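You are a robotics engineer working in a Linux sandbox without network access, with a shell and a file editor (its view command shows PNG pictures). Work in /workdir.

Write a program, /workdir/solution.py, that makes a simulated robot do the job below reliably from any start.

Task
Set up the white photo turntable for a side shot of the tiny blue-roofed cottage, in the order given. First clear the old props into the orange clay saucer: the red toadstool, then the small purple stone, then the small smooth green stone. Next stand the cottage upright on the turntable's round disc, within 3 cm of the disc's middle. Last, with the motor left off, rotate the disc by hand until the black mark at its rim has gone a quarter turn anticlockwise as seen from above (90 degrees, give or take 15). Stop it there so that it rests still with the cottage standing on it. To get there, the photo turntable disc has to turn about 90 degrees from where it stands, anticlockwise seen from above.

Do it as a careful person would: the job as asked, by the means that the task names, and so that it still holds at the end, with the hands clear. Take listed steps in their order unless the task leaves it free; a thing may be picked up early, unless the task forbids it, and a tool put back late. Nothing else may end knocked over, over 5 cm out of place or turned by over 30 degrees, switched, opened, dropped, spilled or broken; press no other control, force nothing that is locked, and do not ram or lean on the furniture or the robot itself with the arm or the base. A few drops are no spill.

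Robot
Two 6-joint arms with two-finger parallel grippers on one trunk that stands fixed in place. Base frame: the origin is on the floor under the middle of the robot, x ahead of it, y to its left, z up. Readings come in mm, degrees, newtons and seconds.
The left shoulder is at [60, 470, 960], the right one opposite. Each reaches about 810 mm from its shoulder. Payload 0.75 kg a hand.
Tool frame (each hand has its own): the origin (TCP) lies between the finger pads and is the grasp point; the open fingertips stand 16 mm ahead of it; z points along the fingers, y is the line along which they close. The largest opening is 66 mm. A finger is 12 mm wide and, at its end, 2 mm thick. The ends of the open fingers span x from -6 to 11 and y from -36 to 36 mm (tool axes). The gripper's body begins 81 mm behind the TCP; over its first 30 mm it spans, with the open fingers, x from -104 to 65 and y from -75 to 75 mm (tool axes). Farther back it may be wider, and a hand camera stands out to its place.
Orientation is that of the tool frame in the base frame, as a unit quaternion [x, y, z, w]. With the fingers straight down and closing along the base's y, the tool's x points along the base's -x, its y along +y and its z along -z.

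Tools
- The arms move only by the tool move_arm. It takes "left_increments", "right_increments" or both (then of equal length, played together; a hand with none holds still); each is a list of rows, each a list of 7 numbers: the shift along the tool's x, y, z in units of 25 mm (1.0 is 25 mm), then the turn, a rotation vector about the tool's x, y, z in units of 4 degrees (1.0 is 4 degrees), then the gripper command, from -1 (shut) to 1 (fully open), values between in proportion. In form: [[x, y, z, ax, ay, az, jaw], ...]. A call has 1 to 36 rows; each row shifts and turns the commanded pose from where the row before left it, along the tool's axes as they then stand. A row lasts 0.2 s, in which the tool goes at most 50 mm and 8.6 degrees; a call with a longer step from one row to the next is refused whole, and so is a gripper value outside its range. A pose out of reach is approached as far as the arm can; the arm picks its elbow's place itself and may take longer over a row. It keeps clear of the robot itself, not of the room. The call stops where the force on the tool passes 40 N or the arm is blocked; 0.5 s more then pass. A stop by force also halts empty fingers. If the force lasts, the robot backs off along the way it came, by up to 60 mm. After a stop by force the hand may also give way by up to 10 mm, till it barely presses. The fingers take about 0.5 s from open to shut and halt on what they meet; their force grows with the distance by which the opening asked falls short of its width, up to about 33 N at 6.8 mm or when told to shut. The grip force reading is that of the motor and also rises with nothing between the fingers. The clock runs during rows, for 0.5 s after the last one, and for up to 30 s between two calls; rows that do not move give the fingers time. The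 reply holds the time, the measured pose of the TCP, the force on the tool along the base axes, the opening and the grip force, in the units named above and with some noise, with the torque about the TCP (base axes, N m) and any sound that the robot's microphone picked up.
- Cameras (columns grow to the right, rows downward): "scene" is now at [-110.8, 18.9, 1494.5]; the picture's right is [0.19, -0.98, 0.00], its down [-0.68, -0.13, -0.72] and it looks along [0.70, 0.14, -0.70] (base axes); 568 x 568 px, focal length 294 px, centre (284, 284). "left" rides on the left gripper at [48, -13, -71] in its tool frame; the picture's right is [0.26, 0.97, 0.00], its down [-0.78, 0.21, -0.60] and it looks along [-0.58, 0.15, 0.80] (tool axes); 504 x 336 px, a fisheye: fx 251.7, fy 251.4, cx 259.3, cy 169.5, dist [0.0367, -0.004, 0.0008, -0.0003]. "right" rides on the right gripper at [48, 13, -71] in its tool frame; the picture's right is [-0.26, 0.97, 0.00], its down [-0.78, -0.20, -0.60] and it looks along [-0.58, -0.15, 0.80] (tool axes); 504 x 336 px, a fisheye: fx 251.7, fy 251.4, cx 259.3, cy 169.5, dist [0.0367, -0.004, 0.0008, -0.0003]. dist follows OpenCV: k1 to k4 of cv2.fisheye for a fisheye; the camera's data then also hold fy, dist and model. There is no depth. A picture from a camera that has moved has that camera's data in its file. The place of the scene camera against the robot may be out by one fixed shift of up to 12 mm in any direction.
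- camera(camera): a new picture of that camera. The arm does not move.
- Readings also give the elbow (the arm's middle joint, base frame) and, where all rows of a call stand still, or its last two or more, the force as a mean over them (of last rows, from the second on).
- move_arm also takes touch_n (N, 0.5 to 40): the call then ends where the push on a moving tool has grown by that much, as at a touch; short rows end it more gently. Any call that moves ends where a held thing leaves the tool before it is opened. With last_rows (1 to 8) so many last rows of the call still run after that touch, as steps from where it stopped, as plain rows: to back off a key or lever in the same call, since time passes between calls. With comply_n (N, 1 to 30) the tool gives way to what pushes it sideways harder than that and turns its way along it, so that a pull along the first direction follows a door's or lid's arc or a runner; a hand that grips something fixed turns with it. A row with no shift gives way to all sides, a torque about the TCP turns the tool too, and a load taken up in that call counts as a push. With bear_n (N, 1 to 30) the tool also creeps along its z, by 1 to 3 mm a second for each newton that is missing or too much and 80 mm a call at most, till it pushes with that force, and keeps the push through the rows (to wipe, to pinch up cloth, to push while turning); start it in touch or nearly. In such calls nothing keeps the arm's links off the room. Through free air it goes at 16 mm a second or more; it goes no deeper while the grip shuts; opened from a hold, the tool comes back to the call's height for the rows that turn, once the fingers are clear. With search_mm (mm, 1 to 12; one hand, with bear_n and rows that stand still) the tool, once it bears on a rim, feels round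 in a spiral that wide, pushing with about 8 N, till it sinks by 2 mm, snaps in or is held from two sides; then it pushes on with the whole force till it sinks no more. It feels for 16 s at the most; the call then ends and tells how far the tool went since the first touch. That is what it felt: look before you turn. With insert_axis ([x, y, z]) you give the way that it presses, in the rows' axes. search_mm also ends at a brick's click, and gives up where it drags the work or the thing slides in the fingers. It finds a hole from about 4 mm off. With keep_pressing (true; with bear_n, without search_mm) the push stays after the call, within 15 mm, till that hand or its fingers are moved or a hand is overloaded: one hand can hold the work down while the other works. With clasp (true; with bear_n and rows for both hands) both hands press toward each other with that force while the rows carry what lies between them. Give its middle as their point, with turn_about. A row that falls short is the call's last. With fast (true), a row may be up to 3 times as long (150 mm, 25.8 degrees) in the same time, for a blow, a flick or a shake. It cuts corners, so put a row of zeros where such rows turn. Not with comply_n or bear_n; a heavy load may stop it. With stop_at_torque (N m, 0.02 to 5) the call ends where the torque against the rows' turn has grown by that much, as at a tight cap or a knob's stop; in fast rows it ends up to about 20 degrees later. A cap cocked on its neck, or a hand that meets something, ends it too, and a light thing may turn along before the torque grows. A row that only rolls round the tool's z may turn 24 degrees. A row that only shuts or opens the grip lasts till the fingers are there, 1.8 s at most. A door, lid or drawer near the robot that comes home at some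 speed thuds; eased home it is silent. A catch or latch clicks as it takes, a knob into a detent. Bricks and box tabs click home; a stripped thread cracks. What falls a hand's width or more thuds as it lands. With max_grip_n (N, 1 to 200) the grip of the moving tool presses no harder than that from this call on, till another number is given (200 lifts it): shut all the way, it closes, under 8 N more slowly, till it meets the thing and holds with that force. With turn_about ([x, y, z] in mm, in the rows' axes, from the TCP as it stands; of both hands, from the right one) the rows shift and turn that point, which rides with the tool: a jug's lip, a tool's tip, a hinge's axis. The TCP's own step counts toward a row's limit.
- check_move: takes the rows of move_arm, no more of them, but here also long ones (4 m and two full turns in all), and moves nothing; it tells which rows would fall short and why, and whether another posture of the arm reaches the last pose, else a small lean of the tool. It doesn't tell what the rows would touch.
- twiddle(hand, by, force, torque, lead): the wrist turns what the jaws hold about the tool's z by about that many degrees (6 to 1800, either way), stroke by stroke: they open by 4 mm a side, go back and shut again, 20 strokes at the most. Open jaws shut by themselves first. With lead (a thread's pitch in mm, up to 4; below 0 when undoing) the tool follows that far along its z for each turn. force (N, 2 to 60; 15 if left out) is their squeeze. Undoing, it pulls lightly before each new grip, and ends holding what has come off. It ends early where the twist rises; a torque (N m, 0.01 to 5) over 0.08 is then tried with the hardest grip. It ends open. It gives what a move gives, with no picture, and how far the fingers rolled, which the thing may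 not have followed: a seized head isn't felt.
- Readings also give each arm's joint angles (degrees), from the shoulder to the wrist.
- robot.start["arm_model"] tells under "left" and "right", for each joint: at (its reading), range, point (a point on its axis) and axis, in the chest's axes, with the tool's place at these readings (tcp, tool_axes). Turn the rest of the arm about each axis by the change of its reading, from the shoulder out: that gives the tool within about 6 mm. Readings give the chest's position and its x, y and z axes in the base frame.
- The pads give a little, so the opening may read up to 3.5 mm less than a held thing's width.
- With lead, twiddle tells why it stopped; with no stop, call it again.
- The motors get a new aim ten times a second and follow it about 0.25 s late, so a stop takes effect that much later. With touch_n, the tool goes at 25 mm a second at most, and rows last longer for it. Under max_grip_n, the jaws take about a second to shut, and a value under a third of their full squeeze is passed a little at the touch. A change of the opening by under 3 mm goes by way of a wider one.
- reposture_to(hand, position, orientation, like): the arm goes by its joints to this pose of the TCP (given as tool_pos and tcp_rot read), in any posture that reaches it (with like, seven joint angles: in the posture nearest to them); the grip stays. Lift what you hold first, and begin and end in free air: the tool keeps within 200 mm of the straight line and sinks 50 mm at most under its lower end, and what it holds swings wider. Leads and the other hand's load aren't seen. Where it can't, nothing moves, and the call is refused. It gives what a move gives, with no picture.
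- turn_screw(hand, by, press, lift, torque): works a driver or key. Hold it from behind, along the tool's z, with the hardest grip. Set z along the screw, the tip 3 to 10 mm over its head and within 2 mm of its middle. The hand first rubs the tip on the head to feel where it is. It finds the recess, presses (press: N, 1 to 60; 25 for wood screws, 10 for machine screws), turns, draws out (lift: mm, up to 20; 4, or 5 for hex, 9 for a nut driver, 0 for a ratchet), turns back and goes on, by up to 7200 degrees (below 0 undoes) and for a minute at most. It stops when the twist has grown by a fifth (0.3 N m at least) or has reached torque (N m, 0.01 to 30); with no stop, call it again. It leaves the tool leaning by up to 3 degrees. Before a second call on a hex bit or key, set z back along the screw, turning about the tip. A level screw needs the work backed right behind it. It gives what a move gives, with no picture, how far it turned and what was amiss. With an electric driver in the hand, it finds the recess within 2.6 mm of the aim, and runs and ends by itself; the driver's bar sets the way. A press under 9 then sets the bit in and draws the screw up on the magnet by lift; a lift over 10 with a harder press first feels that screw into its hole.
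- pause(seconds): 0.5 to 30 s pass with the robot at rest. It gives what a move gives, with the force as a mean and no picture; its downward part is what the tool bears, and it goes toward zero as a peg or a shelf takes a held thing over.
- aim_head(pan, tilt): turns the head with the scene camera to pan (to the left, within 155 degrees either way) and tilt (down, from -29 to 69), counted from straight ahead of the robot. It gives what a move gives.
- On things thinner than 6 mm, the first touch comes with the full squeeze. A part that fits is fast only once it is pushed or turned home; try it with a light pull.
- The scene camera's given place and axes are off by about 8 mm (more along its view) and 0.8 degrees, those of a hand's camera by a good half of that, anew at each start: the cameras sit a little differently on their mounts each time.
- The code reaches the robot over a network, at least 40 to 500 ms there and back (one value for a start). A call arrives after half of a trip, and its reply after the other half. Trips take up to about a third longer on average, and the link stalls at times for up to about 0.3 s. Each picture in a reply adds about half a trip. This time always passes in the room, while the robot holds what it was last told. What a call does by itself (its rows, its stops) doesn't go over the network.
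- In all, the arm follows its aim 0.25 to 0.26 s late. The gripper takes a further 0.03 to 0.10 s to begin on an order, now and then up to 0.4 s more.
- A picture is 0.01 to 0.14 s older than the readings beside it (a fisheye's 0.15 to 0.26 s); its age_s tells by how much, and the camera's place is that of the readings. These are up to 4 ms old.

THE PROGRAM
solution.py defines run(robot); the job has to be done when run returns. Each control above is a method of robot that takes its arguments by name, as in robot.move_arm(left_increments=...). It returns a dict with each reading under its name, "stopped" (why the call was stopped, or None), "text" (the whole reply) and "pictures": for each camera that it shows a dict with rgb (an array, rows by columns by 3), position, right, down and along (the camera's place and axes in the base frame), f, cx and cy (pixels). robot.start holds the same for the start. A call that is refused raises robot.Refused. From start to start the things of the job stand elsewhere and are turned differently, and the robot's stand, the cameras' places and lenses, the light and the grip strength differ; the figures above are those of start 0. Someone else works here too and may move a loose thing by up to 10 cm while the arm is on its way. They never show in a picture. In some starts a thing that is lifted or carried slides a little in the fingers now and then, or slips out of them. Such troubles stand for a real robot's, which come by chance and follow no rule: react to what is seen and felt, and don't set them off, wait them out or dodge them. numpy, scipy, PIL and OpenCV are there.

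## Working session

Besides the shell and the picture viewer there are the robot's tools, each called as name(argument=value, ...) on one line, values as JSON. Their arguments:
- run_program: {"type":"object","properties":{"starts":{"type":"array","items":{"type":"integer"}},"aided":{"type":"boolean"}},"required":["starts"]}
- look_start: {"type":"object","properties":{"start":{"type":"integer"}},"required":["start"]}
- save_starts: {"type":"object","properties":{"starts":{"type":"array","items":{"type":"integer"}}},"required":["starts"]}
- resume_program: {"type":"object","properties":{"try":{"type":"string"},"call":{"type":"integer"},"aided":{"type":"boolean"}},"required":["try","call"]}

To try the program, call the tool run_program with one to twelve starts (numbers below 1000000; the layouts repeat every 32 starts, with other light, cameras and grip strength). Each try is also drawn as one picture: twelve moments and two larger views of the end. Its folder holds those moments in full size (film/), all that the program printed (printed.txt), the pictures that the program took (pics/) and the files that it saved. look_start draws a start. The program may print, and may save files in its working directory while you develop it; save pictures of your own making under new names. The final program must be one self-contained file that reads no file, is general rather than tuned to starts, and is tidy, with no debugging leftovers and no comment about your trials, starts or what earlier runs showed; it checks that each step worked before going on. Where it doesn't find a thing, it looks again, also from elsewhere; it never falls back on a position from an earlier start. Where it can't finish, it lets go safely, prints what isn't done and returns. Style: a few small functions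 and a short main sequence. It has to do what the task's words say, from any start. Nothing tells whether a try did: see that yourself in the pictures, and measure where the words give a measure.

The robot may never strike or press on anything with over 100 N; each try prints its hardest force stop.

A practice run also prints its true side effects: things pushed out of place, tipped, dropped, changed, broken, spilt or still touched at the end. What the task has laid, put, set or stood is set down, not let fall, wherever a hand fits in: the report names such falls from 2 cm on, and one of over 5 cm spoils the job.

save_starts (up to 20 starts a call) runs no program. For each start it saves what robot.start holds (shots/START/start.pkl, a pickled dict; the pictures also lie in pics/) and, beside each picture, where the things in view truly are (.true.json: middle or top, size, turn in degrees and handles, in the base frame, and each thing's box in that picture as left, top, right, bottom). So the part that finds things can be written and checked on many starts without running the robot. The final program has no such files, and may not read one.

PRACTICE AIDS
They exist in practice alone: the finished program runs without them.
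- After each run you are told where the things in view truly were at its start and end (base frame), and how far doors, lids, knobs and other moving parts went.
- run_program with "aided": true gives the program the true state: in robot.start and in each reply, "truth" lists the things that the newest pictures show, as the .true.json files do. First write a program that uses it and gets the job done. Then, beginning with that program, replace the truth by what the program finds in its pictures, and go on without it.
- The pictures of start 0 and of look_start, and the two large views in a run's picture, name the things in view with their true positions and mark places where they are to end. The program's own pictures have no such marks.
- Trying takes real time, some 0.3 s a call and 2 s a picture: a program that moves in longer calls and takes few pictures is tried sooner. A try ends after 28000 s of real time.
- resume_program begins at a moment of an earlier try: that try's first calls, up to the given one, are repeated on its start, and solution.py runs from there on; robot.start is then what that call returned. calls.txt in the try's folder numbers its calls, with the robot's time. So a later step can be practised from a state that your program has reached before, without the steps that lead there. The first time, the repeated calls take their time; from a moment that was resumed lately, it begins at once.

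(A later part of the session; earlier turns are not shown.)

```bash
cd /workdir && cat p2.py
```

```text
from p1 import *


# ---------------------------------------------------------------- arms

class Arm:
    """One arm, steered by its joints. offset and mount hold the errors of their readings and of its camera's seat."""

    def __init__(self, robot, hand):
        self.robot, self.hand, self.opening, self.parked = robot, hand, OPEN, False
        model, chest = robot.start['arm_model'][hand], np.array(robot.start['chest position'])
        self.axes, self.zero, points = (np.array(model[key])[JOINTS] for key in ('axis', 'at', 'point'))
        self.points, self.tool = points + chest, frame(model['tcp'] + chest)
        self.tool[:3, :3] = np.transpose(model['tool_axes'])
        self.shoulder, self.offset = self.points[SHOULDER], np.zeros(6)
        self.read(robot.start)
        self.aim = self.reading
        self.mount = np.linalg.inv(self.pose) @ View(robot.start['pictures'][hand]).pose

    @property
    def joints(self):
        return self.reading + self.offset

    @property
    def pose(self):
        return self.pose_at(self.joints)

    def pose_at(self, joints):
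        pose = np.eye(4)
        for axis, point, angle in zip(self.axes, self.points, joints - self.zero):
            step = frame(point, axis * angle)
            step[:3, 3] -= step[:3, :3] @ point
            pose = pose @ step
        return pose @ self.tool

    def solve(self, pose, start=None, shoulder=None):
        """Joints for a pose. With the shoulder's angle given, the hand's lean gives way instead of its place."""
        def error(joints):
            miss = np.linalg.solve(pose, self.pose_at(joints))
            return np.r_[miss[:3, 3], 0.4 * turn_of(miss), 0 if shoulder is None else 30 * (joints[SHOULDER] - shoulder)]

        if start is None:
            waist = bearing(carry(pose, -HAND * Z) - self.shoulder)
            start = -waist, 20, 70, 0, 70, wrap(waist + 90 - bearing(pose[:, 1]))
        return least_squares(error, np.add(start, 1e-3), x_scale=10, xtol=1e-5, ftol=1e-5, gtol=1e-4).x

    def raised(self, pose, height, reach=REACH):
        """The pose lifted, and drawn towards the shoulder as far as the reach demands."""
        pose = frame(height * Z) @ pose
        wrist = carry(pose, -HAND * Z) - self.shoulder
        pose[:2, 3] += wrist[:2] * min(0, np.sqrt(reach ** 2 - wrist[2] ** 2) / np.linalg.norm(wrist[:2]) - 1)
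        return pose

    def over(self, pose):
        """Where the hand waits before going down to a pose, with that place in its camera's view."""
        return self.raised(frame(-HOVER * pose[:3, 2] * (1, 1, 0)) @ pose, HOVER)

    def read(self, reply):
        turn = Rotation.from_quat(reply[self.hand + '_tcp_rot']).as_rotvec(degrees=True)
        pose = frame(reply[self.hand + '_tool_pos'], turn)
        self.reading = self.solve(pose, np.array(reply[self.hand + '_joint angles'])[JOINTS])
        self.width = reply[self.hand + '_gripper_width']
        if reply['stopped']:
            self.aim = self.reading
            raise Failure(f"the {self.hand} arm stopped: {reply['stopped']}")

    def steps_to(self, aim, count):
        poses = [self.pose_at(joints) for joints in np.linspace(self.aim, aim, count + 1)]
        return np.array([(step[:3, 3], turn_of(step)) for step in np.linalg.solve(poses[:-1], poses[1:])])

    def play(self, aims, pace):
        """Send the motors through these aims, at pace mm a row."""
        rows = []
        for aim in aims:
            count = int(8 * (np.linalg.norm(self.steps_to(aim, 8), axis=2) / (pace, 8)).max()) + 1
            rows += [np.r_[shift / 25, turn / 4, 2 * self.opening / OPEN - 1].tolist() for shift, turn in self.steps_to(aim, count)]
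            self.aim = aim
        for first in range(0, len(rows), 36):
            self.read(self.robot.move_arm(**{self.hand + '_increments': rows[first:first + 36]}, max_grip_n=20))

    def follow(self, way, pace=30):
        """Go through these joint angles, taking up the joints' slack before each leg."""
        aims, last, lag = [], self.joints, self.aim - self.reading
        for joints in way:
            lag = np.select([joints > last + 0.1, joints < last - 0.1], [LAG_FORTH, LAG_BACK], lag)
            aims += [last + lag - self.offset, joints + lag - self.offset]
            last = joints
        self.play(aims, pace)

    def settle(self, pose, tries):
        """Close the last millimetres by the readings, without the shoulder, which sticks most."""
        for _ in range(tries):
            if np.linalg.norm((pose - self.pose)[:3, 3]) > 1.2:
                step = self.solve(pose, self.joints, self.joints[SHOULDER]) - self.joints
                lag = self.aim - self.reading
                lag = np.select([step > 0.1, step < -0.1], [np.maximum(lag, LAG_FORTH), np.minimum(lag, LAG_BACK)], lag)
                self.play([self.reading + lag, self.reading + lag + step], pace=6)

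    def lower(self, pose):
        joints = self.solve(pose)
        self.follow([self.solve(frame(24 * Z) @ pose, joints, joints[SHOULDER])], pace=15)
        self.settle(frame(14 * Z) @ pose, 3)
        self.settle(pose, 2)

    def lift(self):
        start = self.pose
        self.settle(frame(30 * Z) @ start, 1)
        self.follow([self.solve(self.over(start))], pace=15)

    def grip(self, opening):
        self.opening = min(opening, OPEN)
        self.play([self.aim] * 3, pace=6)

    def jump(self, joints):
        """A long move high above the bench. It also tells the motors' aim anew."""
        self.parked, self.aim = joints is PARKED, joints - self.offset + np.where(joints > self.joints, LAG_FORTH, LAG_BACK)
        pose = self.pose_at(self.aim)
        self.read(self.robot.reposture_to(hand=self.hand, position=pose[:3, 3].tolist(), like=np.insert(self.aim, 2, 0).tolist(),
                                          orientation=Rotation.from_matrix(pose[:3, :3]).as_quat().tolist()))

    def withdraw(self):
        if not self.parked:
            if self.pose[2, 3] < CEILING - 20:
                heights = np.linspace(0, CEILING - self.pose[2, 3], 4)[1:]
                self.follow([self.solve(self.raised(self.pose, height)) for height in heights])
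            self.jump(PARKED)

    def view(self):
        self.read(self.robot.pause(seconds=0.5))
        view = View(self.robot.camera(camera=self.hand)['pictures'][self.hand])
        view.pose, view.reading = self.pose @ self.mount, self.reading
        return view

    def gaze(self, target, back, swing, roll, height):
        """Look at a target from high up, standing back from it by so much."""
        heading = bearing(target - self.shoulder) + swing
        out = np.clip(np.linalg.norm((target - self.shoulder)[:2]) - back, 250, 540)
        pose = hand_pose(self.shoulder * (1, 1, 0) + out * toward(heading) + height * Z, heading, 0)
        sight = carry(np.linalg.inv(pose), target)
        tip = toward(bearing(sight) + 90) * np.degrees(np.arccos(sight[2] / np.linalg.norm(sight)))
        self.jump(self.solve(self.raised(pose @ frame(turn=tip) @ frame(turn=roll * Z) @ frame(turn=14 * Y), 0)))
        return self.view()


# ---------------------------------------------------------------- the scene

ON_DISC, ON_BENCH = (0, 0, DISC), (-50, -330, BENCH)
# Where each hand looks from: the target in the turntable's frame, then the rest of Arm.gaze's arguments.
LOOKOUTS = {'left': [(ON_DISC, 90, -8, -70, 1130), (ON_DISC, 170, 8, 0, 1170), (ON_DISC, 60, 0, 70, 1110),
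                     (ON_BENCH, 280, 0, 0, 1170), (ON_BENCH, 100, 0, -70, 1170), (ON_BENCH, 150, -10, 70, 1170)],
            'right': [(ON_BENCH, 220, 0, 0, 1180), (ON_BENCH, 60, 0, -70, 1160), (ON_BENCH, 100, 12, 70, 1160),
                      (ON_DISC, 250, 0, 0, 1160), (ON_BENCH, 140, -6, 30, 1170)]}


class Scene:
    """What the robot has seen: the turntable, what stands around it and where the loose things lie."""

    def __init__(self, robot):
        self.robot, self.arms = robot, [Arm(robot, hand) for hand in LOOKOUTS]
        self.head_error, self.places = frame(), {}
        self.table = self.furniture = self.first_mark = None

    def head_view(self):
        view = View(self.robot.camera(camera='scene')['pictures']['scene'])
        view.pose = view.pose @ self.head_error
        return view

    def level_at(self, point, thing):
        """The height of what a thing would rest on there; None outside the work area."""
        x, y, _ = carry(np.linalg.inv(self.table), point)
        if max(abs(x), abs(y)) < HOUSING_HALF:
            return DISC if np.hypot(x, y) < DISC_RADIUS else HOUSING
        if thing is not SAUCER and SAUCER in self.places and apart(frame(point), self.places[SAUCER]) < 40:
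            return SAUCER_FLOOR
        return BENCH if -215 < x < 190 and -650 < y < -HOUSING_HALF else None

    def look(self, view, things=THINGS):
        """Note where the view shows these things, and return the ones that it shows."""
        seen = []
        for thing in things:
            pose = find(view, thing, self.level_at)
            if pose is not None:
                self.places[thing] = frame(pose[:3, 3]) if thing.round else pose
                seen.append(thing)
        return seen

    def withdraw(self, but=None):
        for arm in self.arms:
            if arm is not but:
                arm.withdraw()

    def tour(self, arm):
        self.withdraw()
        arm.grip(OPEN)
        for target, *stance in LOOKOUTS[arm.hand]:
            yield arm.gaze(carry(self.table, target), *stance)

    def views(self):
        """One view after another: from the head, then from both hands' lookouts."""
        self.withdraw()
        yield self.head_view()
        for arm in self.arms:
            yield from self.tour(arm)

    def search(self, thing):
        if not any(thing in self.look(view) for view in self.views()):
            raise Failure(f'the {thing.name} is nowhere to be seen')

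    def obstacles(self, but, above=BENCH):
        points = np.vstack([self.furniture] + [carry(pose, thing.shape) for thing, pose in self.places.items() if thing is not but])
        return cKDTree(points[points[:, 2] > above + 3])


def face_turntable(scene):
    scene.withdraw()
    for pan, tilt in (2, 46), (15, 40), (-15, 40):
        scene.robot.aim_head(pan=pan, tilt=tilt)
        scene.table = find_turntable(scene.head_view())
        if scene.table is not None:
            return
    raise Failure('the turntable is nowhere to be seen')


def calibrate(scene, head, tours):
    """Fit the errors of the joints and cameras so that all views agree on where the things lie."""
    views = [head] + sum(tours, [])
    sightings = [(view, thing, find(view, thing, scene.level_at)) for view in views for thing in THINGS]
    sightings = [(view, thing, pose, view.pixels(carry(pose, thing.middle))) for view, thing, pose in sightings if pose is not None]
    feet = {thing: np.median([s[2][:3, 3] for s in sightings if s[1] is thing], axis=0) for _, thing, _, _ in sightings}
    middles = {thing: np.append(foot[:2], DISC if foot[2] > BENCH + 50 else BENCH) + thing.middle for thing, foot in feet.items()}
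    given, mounts = head.pose, [arm.mount for arm in scene.arms]
    tips = [list(find_fingertips(tour, mount)) for tour, mount in zip(tours, mounts)]
    spread = np.repeat([10, 0.7] + [2.5, 2.5, 4, 0.4] * 2 + [100] * len(THINGS), 3)

    def misfit(x):
        errors = (x * spread).reshape(-1, 3)
        scene.head_error = frame(*errors[:2])
        head.pose, misses = given @ scene.head_error, []
        for arm, own, mount, tour, seen in zip(scene.arms, (errors[2:6], errors[6:10]), mounts, tours, tips):
            arm.offset, arm.mount = own[:2].ravel(), mount @ frame(*own[2:])
            for view in tour:
                view.pose = arm.pose_at(view.reading + arm.offset) @ arm.mount
            misses += list(tour[0].pixels(carry(tour[0].pose @ np.linalg.inv(arm.mount), FINGERTIPS)) - seen)
        for view, thing, _, seen in sightings:
            middle = middles[thing] + errors[10 + THINGS.index(thing)] * (1, 1, 0)
            misses.append((view.pixels(middle) - seen) * (2.5 if view is head else 1))
        return np.append(misses, x)

    x = np.full(len(spread), 0.1)
    for loss in 'soft_l1', 'cauchy':
        x = least_squares(misfit, x, loss=loss, f_scale=2, ftol=1e-4).x
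    agreed = np.linalg.norm(misfit(x)[8:-len(x)].reshape(-1, 2), axis=1) < 3
    return all(sum(ok and s[0] in tour for ok, s in zip(agreed, sightings)) >= 10 for tour in tours)


def map_furniture(scene, view):
    housing = grid(range(-150, 151, 10), range(-150, 151, 10), np.arange(HOUSING, BENCH, -10))
    housing = housing[np.linalg.norm(np.maximum(0, abs(housing) - (135, 135, HOUSING - 15)), axis=1) < 17]
    disc = rings(*[(radius, DISC) for radius in range(5, DISC_RADIUS + 1, 10)])
    switch = grid((-172, -162), range(80, 121, 10), BENCH + np.arange(32, 73, 10))
    backdrop = grid((165, 175, 185), range(-140, 141, 10), BENCH + np.arange(0, 320, 10))
    loose = [carry(pose, np.vstack([thing.shape, thing.shape * (1, 1, 0)])) for thing, pose in scene.places.items()]
    scene.furniture = np.vstack([carry(scene.table, np.vstack([housing, disc, switch, backdrop])),
                                 find_plants(view, scene.table, loose), *find_jars(view, scene.table)])


def survey(scene):
    """Look round with all three cameras, make them agree, and map the bench."""
    face_turntable(scene)
    for _ in range(2):
        tours = [list(scene.tour(arm)) for arm in scene.arms]
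        scene.withdraw()
        scene.head_error = frame()
        head = scene.head_view()
        if calibrate(scene, head, tours):
            break
    else:
        raise Failure('the cameras do not agree on where things lie')
    scene.table = find_turntable(head)
    for view in sum(tours, []):
        scene.look(view, [thing for thing in THINGS if thing not in scene.places])
    scene.look(head)
    map_furniture(scene, head)
    marks = (find_mark(view, scene.table) for view in tours[0] + [head])
    scene.first_mark = next((mark for mark in marks if mark is not None), None)


# ---------------------------------------------------------------- planning

TURNED = np.add.outer(HEADINGS, HEADINGS) % 360 // HEADINGS[1]
HALFWAY = grid(range(-160, 100, 35), range(-390, -210, 35), [BENCH]), 90 * toward(np.arange(150, 300, 20)) + DISC * Z


def hand_balls(arm, opening):
    """Balls that fill the hand: x, y, z in the tool frame, radius, and the room wanted round each."""
    fingers = [(4 - 0.05 * back + edge * (1 + 0.14 * back), side * (opening / 2 + 1 + 0.18 * back), 14 - back,
                4 + 0.17 * back, 6 + 0.1 * back) for side, edge, back in grid((-1, 1), (-1, 1), (0, 8, 18, 30, 45, 60, 78))]
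    rail = grid((-27, 0, 24), np.linspace(-72, 72, 7), [-87], [8], [18])
    bracket = grid((-55, -80, -103), (-20, 20), (-104, -128), [10], [18])
    return np.vstack([fingers, rail, bracket, (*1.13 * arm.mount[:3, 3], 13, 15), grid([0], [0], (-140, -HAND), [45], [20])])


def crowding(arm, poses, balls, obstacles):
    """For each tool pose: 0 where hand and forearm have all the room they want, 1 where they touch or the wrist can't bend so far."""
    wrists = poses[:, :3, 3] - HAND * poses[:, :3, 2]
    spans = wrists - arm.shoulder
    up = np.cross(np.cross(spans, Z), spans)
    rise = np.sqrt(np.maximum(0, LINK ** 2 - (spans ** 2).sum(axis=1) / 4)) / np.linalg.norm(up, axis=1)
    forearms = np.linspace(arm.shoulder + spans / 2 + up * rise[:, None], wrists, 8, axis=1)
    hands = np.einsum('nij,kj->nki', poses[:, :3, :3], balls[:, :3]) + poses[:, None, :3, 3]
    radius, room = np.vstack([balls[:, 3:], [(40, 20)] * 8]).T
    distance = obstacles.query(np.hstack([hands, forearms]), distance_upper_bound=90)[0]
    overbent = np.einsum('ni,ni->n', wrists - forearms[:, 0], poses[:, :3, 2]) < -0.5 * LINK
    return np.maximum(np.clip(1 - (distance - radius) / room, 0, 1).max(axis=1), overbent)


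def grip_costs(arm, thing, place, opening, obstacles):
    """The cost of each heading and lean of the hand at a thing in this place; infinite out of reach."""
    poses = place @ thing.grips
    wrists = poses[..., :3, 3] - HAND * poses[..., :3, 2] - arm.shoulder
    twist = abs(wrap(HEADINGS + bearing(place[:, 0]) - bearing(place[:3, 3] - arm.shoulder)))[:, None]
    within = (np.linalg.norm(wrists, axis=2) < REACH) & (twist < 110)
    costs = np.where(within, ((LEANS / (45, 15)) ** 2).sum(axis=1) + 0.5 * (twist / 90) ** 2, np.inf)
    if within.any():
        stages = poses[within], np.array([arm.over(pose) for pose in poses[within]])
        tight = np.max([crowding(arm, stage, hand_balls(arm, opening), obstacles) for stage in stages], axis=0)
        costs[within] += 3 * tight ** 2 / (1.02 - tight)
    return costs


def placing_costs(scene, arm, thing, spots, opening=None):
    """Costs by spot, by the thing's yaw there, and by heading and lean of the grip."""
    obstacles, opening = scene.obstacles(thing, spots[0][2]), opening or np.ptp(thing.shape[:, 0])
    return np.array([grip_costs(arm, thing, frame(spot), opening, obstacles)[TURNED] for spot in spots])


def final_spots(scene, thing):
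    """The disc's middle for the cottage; in the saucer, the far side first, then a third of a turn from the others."""
    if thing is COTTAGE:
        return [carry(scene.table, DISC * Z)]
    middle = scene.places[SAUCER][:3, 3] + (SAUCER_FLOOR - BENCH) * Z
    taken = [bearing(scene.places[prop][:3, 3] - middle) for prop in PROPS if prop is not thing and in_place(scene, prop)]
    angles = np.arange(0, 360, 10) if taken else np.arange(-30, 31, 15)
    if taken:
        unfit = abs(abs(wrap(np.subtract.outer(angles, taken))).min(axis=1) - 120)
        angles = angles[unfit < unfit.min() + 13]
    return middle + 18 * toward(angles)


def halfway_costs(scene, thing, spots):
    """The free ones of these spots, and by spot and yaw the cost of taking the thing on from there."""
    spots = spots[scene.obstacles(thing, spots[0][2]).query(spots + 15 * Z)[0] > 32]
    onward = []
    for arm in scene.arms:
        finish = placing_costs(scene, arm, thing, final_spots(scene, thing)).min(axis=(0, 1, 2))
        onward.append(placing_costs(scene, arm, thing, spots, WIDE) + thing.awkward + (thing.tilting + finish).min(axis=1))
    return spots, np.min(onward, axis=(0, 3, 4))[..., None, None] + 4


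def cheapest(scene, thing, holds):
    """Of the holds (costs of grips, by arm), the best with its goal: (arm, grip, tool pose, level of the goal).
    Where no hand can do it in one go, the goal is a spot halfway to take it on from."""
    def options(spots, onward):
        for arm, hold in holds.items():
            tilted = hold[..., None] + thing.tilting
            costs = tilted.min(axis=1) + placing_costs(scene, arm, thing, spots) + onward
            spot, yaw, heading, lean = np.unravel_index(costs.argmin(), costs.shape)
            goal = frame(spots[spot], HEADINGS[yaw] * Z)
            yield costs.min(), arm, (heading, tilted[heading, :, lean].argmin()), goal @ thing.grips[heading, lean], goal

    best = min(options(final_spots(scene, thing), 0), key=lambda option: option[0])
    for spots in HALFWAY:
        if best[0] > 8:
            best = min(best, *options(*halfway_costs(scene, thing, carry(scene.table, spots))), key=lambda option: option[0])
    print('   plan', thing.name, round(best[0], 1), best[1].hand, HEADINGS[best[2][0]], LEANS[best[2][1]].tolist(), round(np.degrees(np.arccos(-best[3][2, 2]))), best[4][:3, 3].round())  # DEV
    if best[0] > 100:
        raise Failure(f'there is no room to handle the {thing.name}')
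    return best[1:]


def travel(scene, arm, pose, thing):
    """Take the hand to hover over a pose, by the lowest way that is clear."""
    scene.withdraw(but=arm)
    goal, obstacles = arm.over(pose), scene.obstacles(thing)
    balls = np.vstack([hand_balls(arm, WIDE), (0, 0, 8, 20, 6)]) + (0, 0, 0, 0, 15)
    lowest, ways = min(max(arm.pose[2, 3], goal[2, 3]), CEILING), []
    for z, reach in (lowest, REACH), ((lowest + CEILING) / 2, REACH), (CEILING, REACH), (CEILING, REACH - 70):
        way = [arm.solve(arm.raised(end, max(0, z - end[2, 3]), reach)) for end in (arm.pose, goal)] + [arm.solve(goal)]
        poses = np.array([arm.pose_at(joints) for joints in np.linspace([arm.joints] + way[:-1], way, 12).reshape(-1, 6)])
        ways.append((crowding(arm, poses, balls, obstacles).max() + 0.05 * len(ways), way))
    arm.parked = False
    if ways[0][0] > 0.3: print('   ways', np.round([100 * w[0] for w in ways]))  # DEV
    arm.follow(min(ways, key=lambda way: way[0])[1])


# ---------------------------------------------------------------- moving things

def in_place(scene, thing):
    if thing not in scene.places:
        return False
    if thing is COTTAGE:
        return apart(scene.places[thing], scene.table) < 18
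    return apart(scene.places[thing], scene.places[SAUCER]) < 33


def approach(scene, thing):
    """Hover over the thing, planning anew till the hand's camera finds it where the plan has it."""
    for tolerance in 12, 12, 20, 45, 90:
        place = scene.places[thing]
        obstacles = scene.obstacles(thing, place[2, 3])
        arm, grip, *_ = cheapest(scene, thing, {arm: grip_costs(arm, thing, place, WIDE, obstacles) + thing.awkward for arm in scene.arms})
        arm.opening = WIDE
        travel(scene, arm, place @ thing.grips[grip], thing)
        if thing not in scene.look(arm.view()):
            raise Failure(f'the {thing.name} is not where it was')
        seen = scene.places[thing]
        turn = wrap(bearing(seen[:, 0]) - bearing(place[:, 0]), 180)
        if apart(seen, place) < 12 and abs(turn) < tolerance:
            return arm, grip, frame(seen[:3, 3], (bearing(place[:, 0]) + np.clip(turn, -12, 12)) * Z)
    raise Failure(f'the hand does not get over the {thing.name}')


def pick(scene, thing):
    arm, grip, place = approach(scene, thing)
    arm.lower(place @ thing.grips[grip])
    arm.grip(0)
    if not 14 < arm.width < 42:
        raise Failure(f'the fingers missed the {thing.name}')
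    arm.lift()
    return arm, grip


def put(scene, thing, arm, grip):
    hold = np.full(thing.grips.shape[:2], np.inf)
    hold[grip] = 0
    for _ in range(3):
        saucer, (*_, pose, goal) = scene.places[SAUCER], cheapest(scene, thing, {arm: hold})
        travel(scene, arm, pose, thing)
        if goal[2, 3] != SAUCER_FLOOR:
            break
        others = [other for other in THINGS if other is not thing]
        if SAUCER not in scene.look(scene.head_view(), others):
            scene.look(arm.view(), others)
        if apart(saucer, scene.places[SAUCER]) < 8:
            pose[:3, 3] += (scene.places[SAUCER] - saucer)[:3, 3]
            break
    if arm.width < 14:
        raise Failure(f'the {thing.name} slipped out')
    arm.lower(frame(-2 * Z) @ pose)
    arm.grip(arm.width + 11)
    arm.lift()
    arm.grip(WIDE)
    if thing not in scene.look(arm.view()):
        scene.search(thing)


def let_go(scene):
    for arm in scene.arms:
        if not arm.parked:
            arm.grip(max(arm.width + 11, NARROW))
            arm.withdraw()


def bring(scene, thing):
    """Move a thing to its place, starting over after a mishap."""
    for _ in range(8):
        try:
            scene.search(thing)
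            if not in_place(scene, thing):
                put(scene, thing, *pick(scene, thing))
            if in_place(scene, thing):
                return
        except Failure as mishap:
            print('Trying again:', mishap)
            let_go(scene)
    raise Failure(f'the {thing.name} could not be put in its place')


# ---------------------------------------------------------------- turning the disc

def read_mark(scene):
    for view in scene.tour(scene.arms[0]):
        mark = find_mark(view, scene.table)
        if mark is not None:
            return mark
    raise Failure('the black mark is nowhere to be seen')


def drag_disc(scene, angle, press):
    """Press the shut fingertips on the disc near its rim and draw them round its middle."""
    middle = carry(scene.table, DISC * Z)
    arm = min(scene.arms, key=lambda arm: np.linalg.norm(arm.shoulder - middle))
    heading = bearing(middle - arm.shoulder)
    arc = middle - 100 * toward(heading + np.linspace(-angle, angle, int(abs(angle) / 6) + 2) / 2)
    poses = [hand_pose(point, heading, 10) @ frame((-6, 0, -16)) for point in arc]
    arm.opening = 0
    travel(scene, arm, poses[0], None)
    arm.lower(poses[0])
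    lag = np.where(np.arange(6) == SHOULDER, arm.aim - arm.reading, 0) - arm.offset
    arm.play([arm.solve(frame(-press * Z) @ pose, arm.joints, arm.joints[SHOULDER]) + lag for pose in poses], pace=8)
    arm.lift()


def turn_disc(scene, quarter=90):
    mark, press = read_mark(scene), 6
    if scene.first_mark is None:
        scene.first_mark = mark
    for _ in range(8):
        missing = wrap(scene.first_mark + quarter - mark)
        print('   mark', mark, missing)  # DEV
        if abs(missing) < 6:
            return
        angle = np.clip(missing + 3 * np.sign(missing), -100, 100)
        drag_disc(scene, angle, press)
        before, mark = mark, read_mark(scene)
        if wrap(mark - before) / angle < 0.5:
            press += 3
    raise Failure('the disc does not come to a quarter turn')


def run(robot):
    scene = Scene(robot)
    try:
        survey(scene)
        for thing in PROPS + (COTTAGE,):
            bring(scene, thing)
        turn_disc(scene)
    except Failure as failure:
        print('Not done:', failure)
    let_go(scene)
```

```bash
cd /workdir && cat dev.py show.py && ls runs && ls
```

```text
import sys; sys.path.insert(0,'/workdir')
import p2,p1,pickle,numpy as np,traceback
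from p2 import *
np.set_printoptions(precision=1,suppress=True,linewidth=200)
N={TOADSTOOL:'clay toadstool',PURPLE:'tumbled amethyst',GREEN:'tumbled jade',COTTAGE:'tiny cottage',SAUCER:'clay saucer'}
class Spy:
    def __init__(s,r): s.r=r;s.start=r.start;s.Refused=r.Refused;s.T={};s.t=0;s.f=open('dev.txt','w');s.shown={};s.note(r.start)
    def log(s,*a): print('%5.0f'%s.t,*a,file=s.f,flush=True)
    def note(s,rep):
        s.t=rep.get('time',s.t)
        if 'left_ft_force' in rep: s.last=rep
        for t in rep.get('truth',[]): s.T[t['name']]=t
        if rep.get('stopped'): s.log('STOPPED',rep['stopped'])
        for l in rep['text'].split('\n'):
            if any(w in l.lower() for w in('sound','thud','click','short')): s.log('TEXT',l[:200])
    def changes(s):
        for n,t in s.T.items():
            if n in N.values() or n=='photo turntable disc':
                k=(t['centre'],t.get('yaw',t.get('now')),t.get('tilt'))
                if s.shown.get(n)!=k: s.shown[n]=k;s.log('      TRUE',n,*k)
    def __getattr__(s,n):
        def f(**k):
            rep=getattr(s.r,n)(**k);s.note(rep)
            if n=='camera': s.pic=rep['pictures'][k['camera']];s.changes()
            return rep
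        return f
def run(robot,main=None):
    R=Spy(robot);V=[]
    def pr(*a):
        R.log(*a)
        if not str(a[0]).startswith('   '): print(*a)
    p2.print=pr
    def after(cls,name,fn):
        old=getattr(cls,name)
        def new(self,*a,**k):
            r=old(self,*a,**k);fn(self,r,*a,**k);return r
        setattr(cls,name,new)
    def vi(v,r,pic): v.n=len(V);V.append((v,pic,dict(R.T)))
    after(View,'__init__',vi)
    after(Arm,'lower',lambda a,r,p,*x,**k:R.log('   lower',a.hand,'err',(a.pose-p)[:3,3],turn_of(np.linalg.solve(p,a.pose)),'lag',a.aim-a.reading,'F',R.last[a.hand+'_ft_force']))
    after(Arm,'grip',lambda a,r,o:o!=OPEN and R.log('   grip',round(o),a.width,R.last[a.hand+'_finger_force'],a.pose[:3,3]))
    after(Arm,'lift',lambda a,r,*x:R.log('   lift',a.width,a.pose[:3,3]))
    def lk(s,r,v,*a,**k):
        if r or not a: R.log('   look',v.n,*['%s%s%d'%(t.name[:3],s.places[t][:3,3].round(),bearing(s.places[t][:,0])) for t in r])
        R.scene=s
    after(Scene,'look',lk)
    try: (main or p2.run)(R)
    except Exception: R.log(traceback.format_exc());raise
    finally:
        sc=getattr(R,'__dict__').get('scene')
        pickle.dump(dict(views=[(pic,v.pose,T) for v,pic,T in V],table=sc and sc.table,furniture=sc and sc.furniture,start=robot.start,arms=sc and [(a.offset,a.mount) for a in sc.arms]),open('log.pkl','wb'))
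from p2 import *
import pickle,sys
def load(run):
    d=pickle.load(open(f'runs/{run}/log.pkl','rb'));V=[]
    for pic,pose,T in d['views']:
        v=View(pic);v.pose=pose;v.rgb=pic['rgb'];v.T=T;V.append(v)
    return d,V
def sheet(ims,n=3):
    h=max(i.shape[0] for i in ims);w=max(i.shape[1] for i in ims)
    ims=[cv2.copyMakeBorder(i,0,h-i.shape[0],0,w-i.shape[1],0) for i in ims]
    while len(ims)%n: ims.append(0*ims[0])
    cv2.imwrite('v/a.png',np.vstack([np.hstack(ims[i:i+n]) for i in range(0,len(ims),n)]))
if __name__=='__main__':
    ims=[]
    for a in sys.argv[1:]:
        if 'start' in a: d,V=load(a);continue
        v=V[int(a)];im=v.rgb[...,::-1]
        if v.lens is None:
            u=v.pixels(carry(d['table'],(0,-230,900)));im=cv2.resize(cv2.getRectSubPix(im.copy(),(252,168),tuple(map(float,u))),None,fx=2,fy=2,interpolation=cv2.INTER_CUBIC)
        im=im.copy();cv2.putText(im,a,(3,16),0,.6,(0,255,255),2);ims.append(im)
    sheet(ims,min(3,len(ims)))
002_start1
004_start0
005_start0
005_start32
006_start9
007_start26
007_start37
007_start48
007_start53
007_start61
007_start62
008_start0
009_start0
009_start9
010_start68
010_start69
010_start76
010_start77
010_start87
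010_start95
__pycache__
an8.py
an9.py
cam.py
core.py
dev.py
kin.py
mont.py
o0.txt
o1.txt
old
p1.py
p2.py
pics
runs
see.py
shots
show.py
solution.py
start0
t2.py
t3.py
t4.py
t5.py
t6.py
t7.py
t8.py
t9.py
tab.py
tab2.py
v
```

```bash
cd /workdir; cut -c1-190 runs/010_start76/dev.txt | head -90
```

```text
    6       TRUE clay toadstool [465.0, 258.0, 1002.0] 138.0 0
    6       TRUE clay saucer [400.0, -56.0, 889.0] -24.0 0
    6       TRUE tumbled amethyst [472.0, 335.0, 997.0] 167.0 0
    6       TRUE tumbled jade [421.0, 73.0, 889.0] 17.0 0
    6       TRUE tiny cottage [585.0, 84.0, 898.0] -114.0 0
    6       TRUE photo turntable disc [440.0, 320.0, 982.0] 0.0 None
   64    look 3 cot[586.  79. 880.]67 red[467. 256. 988.]0 pur[475. 332. 988.]170
   64    look 4 sau[399. -53. 880.]0 gre[422.  70. 880.]10
   64    look 14 sau[399. -57. 880.]0 red[466. 256. 988.]0 pur[476. 333. 988.]179 gre[422.  72. 880.]-175
   64    look 15 sau[399. -57. 880.]0 red[466. 256. 988.]0 pur[476. 333. 988.]179 gre[422.  72. 880.]-175
   64    plan red toadstool 0.4 left 330 [20, 0] 20 [414. -66. 884.]
   87    look 16 sau[402. -55. 880.]0 red[468. 256. 988.]0 pur[476. 332. 988.]-10 gre[423.  72. 880.]-7
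   97    lower left err [ 0.2  0.5 -1.1] [0.1 0.8 0.1] lag [ 0.1 -0.7  0.2 -0.2 -0.2  0.4] F [6.2, -3.6, 7.1]
  100    grip 0 25.3 19.0 [ 469.9  256.6 1009.3]
  104    lift 25.3 [ 453.1  266.8 1067.6]
  104    plan red toadstool 0.2 left 330 [20, 0] 20 [418. -64. 884.]
  109       TRUE clay toadstool [408.0, -47.0, 960.0] 107.0 1
  109       TRUE photo turntable disc [440.0, 320.0, 982.0] -0.1 None
  109    look 17 sau[400. -56. 880.]0 pur[476. 334. 988.]-19 gre[422.  71. 880.]-168
  120    lower left err [-0.2 -1.5  0.9] [ 0.1 -0.4  0. ] lag [-0.2 -0.1 -0.3 -0.4  0.8 -0.1] F [13.1, -22.2, 12.6]
  122    grip 36 36.4 0.2 [416.2 -65.5 902.5]
  126    lift 36.3 [406.5 -48.1 952.1]
  128    grip 56 56.2 0.1 [406.3 -47.8 953. ]
  129       TRUE clay toadstool [417.0, -65.0, 898.0] 108.0 0
  129       TRUE clay saucer [404.0, -55.0, 889.0] -21.0 0
  129    look 18 sau[405. -58. 880.]0 red[419. -67. 884.]0
  136    look 19 sau[403. -57. 880.]0 red[418. -67. 884.]0 pur[476. 333. 988.]179 gre[422.  72. 880.]11
  136    plan purple stone 0.1 left 180 [10, 0] 10 [400. -39. 884.]
  146    look 20 cot[588.  80. 880.]69 pur[476. 332. 988.]-12
  156    lower left err [ 0.3  0.6 -0.9] [-0.1  0.5 -0. ] lag [ 0.  -0.6 -0.9  0.2  0.3  0.1] F [-11.9, 5.4, -6.8]
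  159    grip 0 19.5 19.0 [ 479.4  332.3 1005.7]
  163    lift 19.5 [ 470.5  333.6 1063.2]
  163    plan purple stone 0.1 left 180 [10, 0] 10 [400. -39. 884.]
  169       TRUE tumbled amethyst [391.0, -21.0, 949.0] 104.0 1
  169       TRUE photo turntable disc [440.0, 320.0, 982.0] -0.4 None
  169    look 21 sau[404. -57. 880.]0 red[419. -67. 884.]0 gre[422.  72. 880.]-175
  180    lower left err [-0.2 -1.   2. ] [ 0.2 -0.3  0.2] lag [-0.1 -0.3  0.3 -0.5 -0.4 -0. ] F [1.8, -2.7, 9.8]
  182    grip 30 30.6 0.9 [402.7 -41.2 901.5]
  186    lift 30.4 [396.2 -27.5 948. ]
  188    grip 56 56.4 0.1 [395.6 -26.6 949.6]
  189       TRUE clay saucer [404.0, -56.0, 889.0] -21.0 0
  189       TRUE tumbled amethyst [399.0, -37.0, 893.0] 103.0 0
  189    look 22 sau[405. -57. 880.]0 red[419. -68. 884.]0 pur[401. -40. 884.]-76
  196    look 23 sau[403. -57. 880.]0 red[418. -67. 884.]0 pur[402. -39. 884.]110 gre[422.  72. 880.]13
  196    plan green stone 0.7 right 15 [25, 0] 20 [387. -66. 884.]
  211    look 24 sau[405. -54. 880.]0 cot[587.  82. 880.]63 red[419. -64. 884.]0 pur[402. -37. 884.]102 gre[424.  73. 880.]10
  223    lower right err [ 0.4  0.1 -0.8] [ 0.2  0.1 -0.1] lag [ 0.2 -0.7  0.4 -0.  -0.2 -0. ] F [12.1, 24.5, 13.6]
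  225    grip 0 26.1 18.8 [420.7  74.6 897.6]
  230 STOPPED stopped in row 4 (right hand): the force on the tool passed its limit at 40 N (the readings are from after the stop); the commanded pose is now the measured one
  230 Trying again: the right arm stopped: stopped in row 4 (right hand): the force on the tool passed its limit at 40 N (the readings are from after the stop); the commanded pose is now the
  232    grip 38 37.9 0.1 [406.7  68.9 935.5]
  239       TRUE tumbled jade [405.0, 69.0, 889.0] 19.0 0
  239    look 25 sau[403. -57. 880.]0 red[418. -67. 884.]0 pur[402. -39. 884.]110 gre[407.  68. 880.]12
  239    plan green stone 0.6 right 15 [20, 0] 20 [387. -66. 884.]
  253    look 26 sau[405. -54. 880.]0 cot[585.  82. 880.]64 red[419. -64. 884.]0 pur[402. -38. 884.]103 gre[407.  69. 880.]11
  264    lower right err [ 0.8 -1.2  0.7] [0.3 0.1 0.3] lag [-0.2 -0.4 -2.2  0.3  1.  -0.5] F [-15.0, -24.8, -5.1]
  267    grip 0 24.9 19.4 [409.3  68.5 904.3]
  272 STOPPED stopped in row 4 (right hand): the force on the tool passed its limit at 40 N (the readings are from after the stop); the commanded pose is now the measured one
  272 Trying again: the right arm stopped: stopped in row 4 (right hand): the force on the tool passed its limit at 40 N (the readings are from after the stop); the commanded pose is now the
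  274    grip 38 37.9 0.1 [390.5  57.8 948. ]
  280       TRUE tumbled jade [433.0, -1.0, 893.0] 19.0 80
  280    look 27 sau[403. -57. 880.]0 red[417. -66. 884.]0 pur[402. -39. 884.]110 gre[440.  -5. 880.]-2
  280    plan green stone 1.0 right 45 [10, 0] 10 [389. -69. 884.]
  293    look 28 sau[406. -55. 880.]0 cot[588.  84. 880.]64 red[419. -64. 884.]0
  293 Trying again: the green stone is not where it was
  297    grip 67 65.8 0.1 [435.1 -10.9 958.1]
  303    look 29 sau[403. -57. 880.]0 red[417. -67. 884.]0 pur[402. -39. 884.]110 gre[440.  -5. 880.]-174
  303    plan green stone 1.1 right 225 [10, 0] 10 [386. -63. 884.]
  315    look 30 sau[409. -55. 880.]0 cot[588.  84. 880.]62 red[419. -65. 884.]0
  315 Trying again: the green stone is not where it was
  319    grip 66 65.5 0.1 [433.2 -11.  959.6]
  325    look 31 sau[403. -57. 880.]0 red[417. -66. 884.]0 pur[403. -39. 884.]107 gre[440.  -5. 880.]-174
  325    plan green stone 1.0 right 225 [10, 0] 10 [389. -69. 884.]
  337    look 32 sau[406. -55. 880.]0 cot[589.  84. 880.]60 red[419. -65. 884.]0 pur[401. -36. 884.]107
  337 Trying again: the green stone is not where it was
  341    grip 67 65.5 0.1 [431.5 -12.2 955.4]
  347    look 33 sau[403. -57. 880.]0 red[418. -67. 884.]0 pur[402. -39. 884.]110 gre[440.  -5. 880.]-174
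  347    plan green stone 1.1 right 225 [10, 0] 10 [386. -63. 884.]
  359    look 34 cot[589.  84. 880.]63 red[419. -64. 884.]0
  359 Trying again: the green stone is not where it was
  363    grip 67 66.0 0.1 [434.6 -11.  958.2]
  369    look 35 sau[403. -57. 880.]0 red[417. -66. 884.]0 pur[402. -39. 884.]110 gre[440.  -5. 880.]-174
  369    plan green stone 1.0 right 225 [10, 0] 10 [389. -69. 884.]
  381    look 36 cot[588.  84. 880.]61 red[419. -64. 884.]0
  381 Trying again: the green stone is not where it was
  384    grip 67 65.7 0.0 [434.4 -11.5 958.2]
  390    look 37 sau[403. -57. 880.]0 red[417. -67. 884.]0 pur[402. -39. 884.]110 gre[440.  -5. 880.]-174
  390    plan green stone 1.1 right 225 [10, 0] 10 [386. -63. 884.]
  402    look 38 sau[409. -55. 880.]0 cot[588.  84. 880.]62 red[418. -65. 884.]0 pur[401. -36. 884.]108
  402 Trying again: the green stone is not where it was
```

```bash
cd /workdir && cut -c1-190 runs/010_start77/dev.txt | head -130
```

```text
    5       TRUE clay toadstool [534.0, 57.0, 1002.0] -8.0 0
    5       TRUE clay saucer [365.0, -165.0, 889.0] 53.0 0
    5       TRUE tumbled amethyst [425.0, 113.0, 997.0] 114.0 0
    5       TRUE tumbled jade [493.0, -352.0, 889.0] 30.0 0
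    5       TRUE tiny cottage [556.0, -287.0, 898.0] -29.0 0
    5       TRUE photo turntable disc [490.0, 70.0, 982.0] -0.0 None
   48    look 3 red[529.  53. 988.]0 pur[423. 110. 988.]113
   48    look 4 cot[ 551. -294.  880.]121 gre[ 486. -356.  880.]26
   48    look 6 sau[ 358. -167.  880.]0
   48    look 14 sau[ 357. -166.  880.]0 cot[ 551. -294.  880.]-21 red[529.  53. 988.]0 pur[424. 110. 988.]-51 gre[ 486. -356.  880.]-172
   48    look 15 sau[ 357. -166.  880.]0 cot[ 551. -294.  880.]-21 red[528.  53. 988.]0 pur[424. 110. 988.]-51 gre[ 486. -356.  880.]5
   48    plan red toadstool 2.0 right 45 [45, 0] 45 [ 373. -157.  884.]
   76    look 16 red[531.  55. 988.]0 pur[418. 115. 988.]-4
   83    lower right err [0.2 0.6 0.9] [0.1 0.6 0.2] lag [-0.  -1.7  0.8 -0.1 -0.7 -0.1] F [-13.9, -16.2, -6.2]
   85    grip 0 23.4 18.4 [ 531.2   55.2 1014. ]
   89    lift 23.4 [ 504.    28.  1065.8]
   89    plan red toadstool 1.0 right 45 [45, 0] 45 [ 373. -157.  884.]
   94       TRUE clay toadstool [350.0, -185.0, 959.0] -8.0 1
   94       TRUE tumbled amethyst [424.0, 111.0, 997.0] 116.0 0
   94       TRUE photo turntable disc [490.0, 70.0, 982.0] 1.5 None
   94    look 17 sau[ 358. -167.  880.]0 pur[422. 110. 988.]114
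  100 TEXT right hand out of reach, approached as far as the arm can: row 23 (row 23: joint 4, 6 at its end (1 is at the shoulder); short by 6.0 mm and 3.0 degrees)
  103 TEXT right hand out of reach, approached as far as the arm can: row 3 (row 3: joint 4, 6 at its end (1 is at the shoulder); short by 4.0 mm and 3.0 degrees)
  104 TEXT right hand out of reach, approached as far as the arm can: row 3 (row 3: joint 4, 6 at its end (1 is at the shoulder); short by 2.0 mm and 3.0 degrees)
  109    lower right err [ 24.9 -21.4   6. ] [ 9.1 -3.1 -0.4] lag [  -3.6   -0.3   -0.8  246.8   13.5 -247.6] F [-1.0, -1.2, 2.3]
  110    grip 34 34.6 0.2 [ 398.8 -181.3  910.4]
  115 STOPPED stopped in row 22 (right hand): the force on the tool passed its limit at 56 N (the readings are from after the stop); the commanded pose is now the measured one
  115 Trying again: the right arm stopped: stopped in row 22 (right hand): the force on the tool passed its limit at 56 N (the readings are from after the stop); the commanded pose is now th
  117    grip 46 45.4 0.0 [ 379.6 -120.   939.6]
  122       TRUE clay toadstool [394.0, -158.0, 898.0] 12.0 0
  122       TRUE clay saucer [392.0, -171.0, 889.0] 23.0 0
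  122    look 18 sau[ 384. -173.  880.]0 cot[ 551. -294.  880.]-21 red[ 387. -160.  884.]0 pur[422. 110. 988.]114 gre[ 486. -356.  880.]5
  122    look 19 sau[ 384. -172.  880.]0 cot[ 551. -294.  880.]-21 red[ 387. -160.  884.]0 pur[422. 110. 988.]114 gre[ 486. -356.  880.]5
  122    plan purple stone 2.5 right 315 [40, 0] 25 [ 368. -181.  884.]
  136    look 20 pur[420. 111. 988.]118
  144    lower right err [0.6 0.7 2.2] [ 0.   0.  -0.2] lag [-0.2 -0.8  0.3  0.4  0.4 -0.1] F [-6.9, -7.8, 0.3]
  146    grip 0 23.7 16.9 [ 422.2  104.9 1007.8]
  150    lift 23.7 [ 412.4   69.1 1055.9]
  150    plan purple stone 0.7 right 315 [40, 0] 25 [ 368. -181.  884.]
  156       TRUE tumbled amethyst [353.0, -194.0, 954.0] 74.0 14
  156       TRUE photo turntable disc [490.0, 70.0, 982.0] 3.4 None
  156    look 21 sau[ 383. -170.  880.]0 red[ 387. -159.  884.]0
  163    lower right err [1.6 1.8 3. ] [-0.1 -0.7  0.1] lag [-0.3 -0.1  0.7  0.  -0.4  0.2] F [3.9, 7.5, 14.0]
  166    grip 34 33.9 0.0 [ 368.8 -177.4  903.8]
  169    lift 33.9 [ 347.1 -188.7  965.7]
  171    grip 56 56.0 0.1 [ 346.5 -189.4  965.8]
  172       TRUE clay saucer [391.0, -171.0, 889.0] 21.0 0
  172       TRUE tumbled amethyst [369.0, -177.0, 893.0] 65.0 0
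  172    look 22 sau[ 385. -174.  880.]0 red[ 389. -160.  884.]0 pur[ 364. -179.  884.]70 gre[ 487. -357.  880.]24
  178    look 23 sau[ 384. -173.  880.]0 cot[ 551. -294.  880.]-21 red[ 387. -161.  884.]0 pur[ 365. -180.  884.]69 gre[ 486. -356.  880.]5
  178    plan green stone 1.9 right 345 [30, 0] 20 [ 398. -184.  884.]
  178    ways [57. 62. 67. 72.]
  186    look 24 gre[ 486. -356.  880.]15
  192    lower right err [ 1.  -0.1  1.6] [ 0.  -0.4  0.1] lag [-0.3 -0.1  0.6  0.4 -0.8 -0.7] F [5.2, 3.9, 12.6]
  195    grip 0 25.0 16.7 [ 486.1 -361.3  899.8]
  199    lift 25.0 [ 455.9 -361.8  959.6]
  199    plan green stone 1.0 right 345 [30, 0] 20 [ 398. -184.  884.]
  199    ways [100. 105. 110. 115.]
  205       TRUE tumbled jade [421.0, -199.0, 950.0] 161.0 10
  205    look 25 sau[ 384. -173.  880.]0 red[ 385. -161.  884.]0 pur[ 364. -178.  884.]60
  212 TEXT right hand out of reach, approached as far as the arm can: row 24 (row 24: joint 6 at its end (1 is at the shoulder); short by 10.0 mm and 3.0 degrees)
  243 TEXT right hand out of reach, approached as far as the arm can: row 13 (row 13: joint 4 at its end (1 is at the shoulder); short by 5.0 mm and 4.0 degrees)
  244 TEXT right hand out of reach, approached as far as the arm can: row 2 (row 2: joint 4 at its end (1 is at the shoulder); short by 5.0 mm and 4.0 degrees)
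  250 TEXT right hand out of reach, approached as far as the arm can: row 25 (row 25: joint 4, 6 at its end (1 is at the shoulder); short by 6.0 mm and 3.0 degrees)
  251 TEXT right hand out of reach, approached as far as the arm can: row 2 (row 2: joint 4, 6 at its end (1 is at the shoulder); short by 7.0 mm and 3.0 degrees)
  252 TEXT right hand out of reach, approached as far as the arm can: row 3 (row 3: joint 6 at its end (1 is at the shoulder); short by 7.0 mm and 2.0 degrees)
  253 TEXT right hand out of reach, approached as far as the arm can: row 2 (row 2: joint 6 at its end (1 is at the shoulder); short by 7.0 mm and 2.0 degrees)
  254 TEXT right hand out of reach, approached as far as the arm can: row 2 (row 2: joint 6 at its end (1 is at the shoulder); short by 5.0 mm and 2.0 degrees)
  255 TEXT right hand out of reach, approached as far as the arm can: row 2 (row 2: joint 6 at its end (1 is at the shoulder); short by 4.0 mm and 2.0 degrees)
  256 TEXT right hand out of reach, approached as far as the arm can: row 2 (row 2: joint 6 at its end (1 is at the shoulder); short by 5.0 mm and 2.0 degrees)
  284 STOPPED stopped in row 6 (right hand): the force on the tool passed its limit at 46 N (the readings are from after the stop); the commanded pose is now the measured one
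  284 Trying again: the right arm stopped: stopped in row 6 (right hand): the force on the tool passed its limit at 46 N (the readings are from after the stop); the commanded pose is now the
  286    grip 38 37.8 0.0 [ 584.8 -119.8  943.2]
  290       TRUE tumbled jade [576.0, -141.0, 889.0] 12.0 0
  290    look 26 sau[ 384. -173.  880.]0 cot[ 551. -294.  880.]-21 red[ 387. -161.  884.]0 pur[ 365. -180.  884.]69 gre[ 571. -146.  880.]1
  290    plan green stone 1.9 right 45 [25, 0] 20 [ 397. -184.  884.]
  301    look 27 gre[ 571. -144.  880.]8
  309    lower right err [ 0.8 -0.6  1.6] [-0.2  0.3  0.2] lag [ 0.2 -0.5  0.5  0.  -0.9 -0.2] F [13.0, 6.2, 12.4]
  311    grip 0 32.3 16.6 [ 572.5 -144.8  899.8]
  315    lift 32.3 [ 558.7 -166.1  950.5]
  315    plan green stone 0.8 right 45 [25, 0] 20 [ 397. -184.  884.]
  319       TRUE tumbled jade [423.0, -197.0, 947.0] 93.0 5
  319    look 28 sau[ 384. -172.  880.]0 red[ 385. -161.  884.]0 pur[ 363. -179.  884.]48
  326 TEXT right hand out of reach, approached as far as the arm can: row 26 (row 26: joint 6 at its end (1 is at the shoulder); short by 10.0 mm and 3.0 degrees)
  358 TEXT right hand out of reach, approached as far as the arm can: row 12 (row 12: joint 4 at its end (1 is at the shoulder); short by 5.0 mm and 4.0 degrees)
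  359 TEXT right hand out of reach, approached as far as the arm can: row 2 (row 2: joint 4 at its end (1 is at the shoulder); short by 5.0 mm and 4.0 degrees)
  365 TEXT right hand out of reach, approached as far as the arm can: row 29 (row 29: joint 6 at its end (1 is at the shoulder); short by 6.0 mm and 3.0 degrees)
  366 TEXT right hand out of reach, approached as far as the arm can: row 2 (row 2: joint 6 at its end (1 is at the shoulder); short by 7.0 mm and 2.0 degrees)
  368 TEXT right hand out of reach, approached as far as the arm can: row 7 (row 7: joint 6 at its end (1 is at the shoulder); short by 8.0 mm and 2.0 degrees)
  370 TEXT right hand out of reach, approached as far as the arm can: row 4 (row 4: joint 6 at its end (1 is at the shoulder); short by 8.0 mm and 3.0 degrees)
  371 TEXT right hand out of reach, approached as far as the arm can: row 2 (row 2: joint 6 at its end (1 is at the shoulder); short by 4.0 mm and 2.0 degrees)
  372 TEXT right hand out of reach, approached as far as the arm can: row 2 (row 2: joint 6 at its end (1 is at the shoulder); short by 5.0 mm and 2.0 degrees)
  373 TEXT right hand out of reach, approached as far as the arm can: row 2 (row 2: joint 6 at its end (1 is at the shoulder); short by 4.0 mm and 2.0 degrees)
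  400 STOPPED stopped in row 36 (right hand): the force on the tool passed its limit at 40 N (the readings are from after the stop); the commanded pose is now the measured one
  400 Trying again: the right arm stopped: stopped in row 36 (right hand): the force on the tool passed its limit at 40 N (the readings are from after the stop); the commanded pose is now th
  402    grip 42 41.3 0.1 [ 522.9 -126.5  913.8]
  407       TRUE tumbled jade [526.0, -123.0, 892.0] 17.0 67
  407    look 29 sau[ 384. -173.  880.]0 cot[ 551. -294.  880.]-21 red[ 386. -161.  884.]0 pur[ 365. -180.  884.]69 gre[ 524. -125.  880.]12
  407    plan green stone 2.4 right 60 [25, 0] 20 [ 398. -184.  884.]
  417    look 30 gre[ 521. -118.  880.]22
  425    lower right err [1.3 0.1 8.1] [ 0.3 -0.6  0.1] lag [ 0.3  0.4  0.8 -0.6 -1.2 -0.3] F [8.8, 1.2, 19.8]
  429 STOPPED stopped in row 1 (right hand): the force on the tool passed its limit at 40 N (the readings are from after the stop); the commanded pose is now the measured one
  429 Trying again: the right arm stopped: stopped in row 1 (right hand): the force on the tool passed its limit at 40 N (the readings are from after the stop); the commanded pose is now the
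  430    grip 38 37.8 0.1 [ 515.9 -117.2  906.8]
  435       TRUE tumbled jade [518.0, -136.0, 892.0] 61.0 67
  435    look 31 sau[ 384. -173.  880.]0 cot[ 551. -294.  880.]-21 red[ 387. -161.  884.]0 pur[ 365. -180.  884.]69 gre[ 515. -139.  880.]34
  435    plan green stone 1.4 right 30 [20, 0] 20 [ 397. -184.  884.]
  446    look 32
  446 Trying again: the green stone is not where it was
  447    grip 67 65.9 0.0 [ 506.8 -155.4  950.2]
  452    look 33 sau[ 384. -173.  880.]0 cot[ 551. -294.  880.]-21 red[ 385. -161.  884.]0 pur[ 365. -180.  884.]69 gre[ 515. -139.  880.]35
  452    plan green stone 1.4 right 30 [20, 0] 10 [ 398. -184.  884.]
  462    look 34
  462 Trying again: the green stone is not where it was
  464    grip 67 65.9 0.0 [ 505.7 -157.4  949.8]
  469    look 35 sau[ 384. -173.  880.]0 cot[ 551. -294.  880.]-21 red[ 385. -161.  884.]0 pur[ 365. -180.  884.]69 gre[ 515. -139.  880.]34
  469    plan green stone 1.4 right 30 [20, 0] 10 [ 397. -184.  884.]
  479    look 36
  479 Trying again: the green stone is not where it was
  481    grip 67 65.9 0.1 [ 505.9 -156.1  951.1]
  486    look 37 sau[ 384. -172.  880.]0 cot[ 551. -294.  880.]-21 red[ 385. -161.  884.]0 pur[ 365. -180.  884.]69 gre[ 515. -139.  880.]35
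  486    plan green stone 1.4 right 30 [20, 0] 10 [ 397. -184.  884.]
  496    look 38
  496 Trying again: the green stone is not where it was
  498    grip 67 65.9 0.1 [ 506.5 -155.9  952. ]
  503    look 39 sau[ 384. -173.  880.]0 cot[ 551. -294.  880.]-21 red[ 386. -161.  884.]0 pur[ 365. -180.  884.]69 gre[ 515. -139.  880.]34
  503    plan green stone 1.4 right 30 [20, 0] 20 [ 397. -184.  884.]
  513    look 40
  513 Trying again: the green stone is not where it was
  515    grip 67 65.9 0.0 [ 506.2 -156.1  951.7]
```

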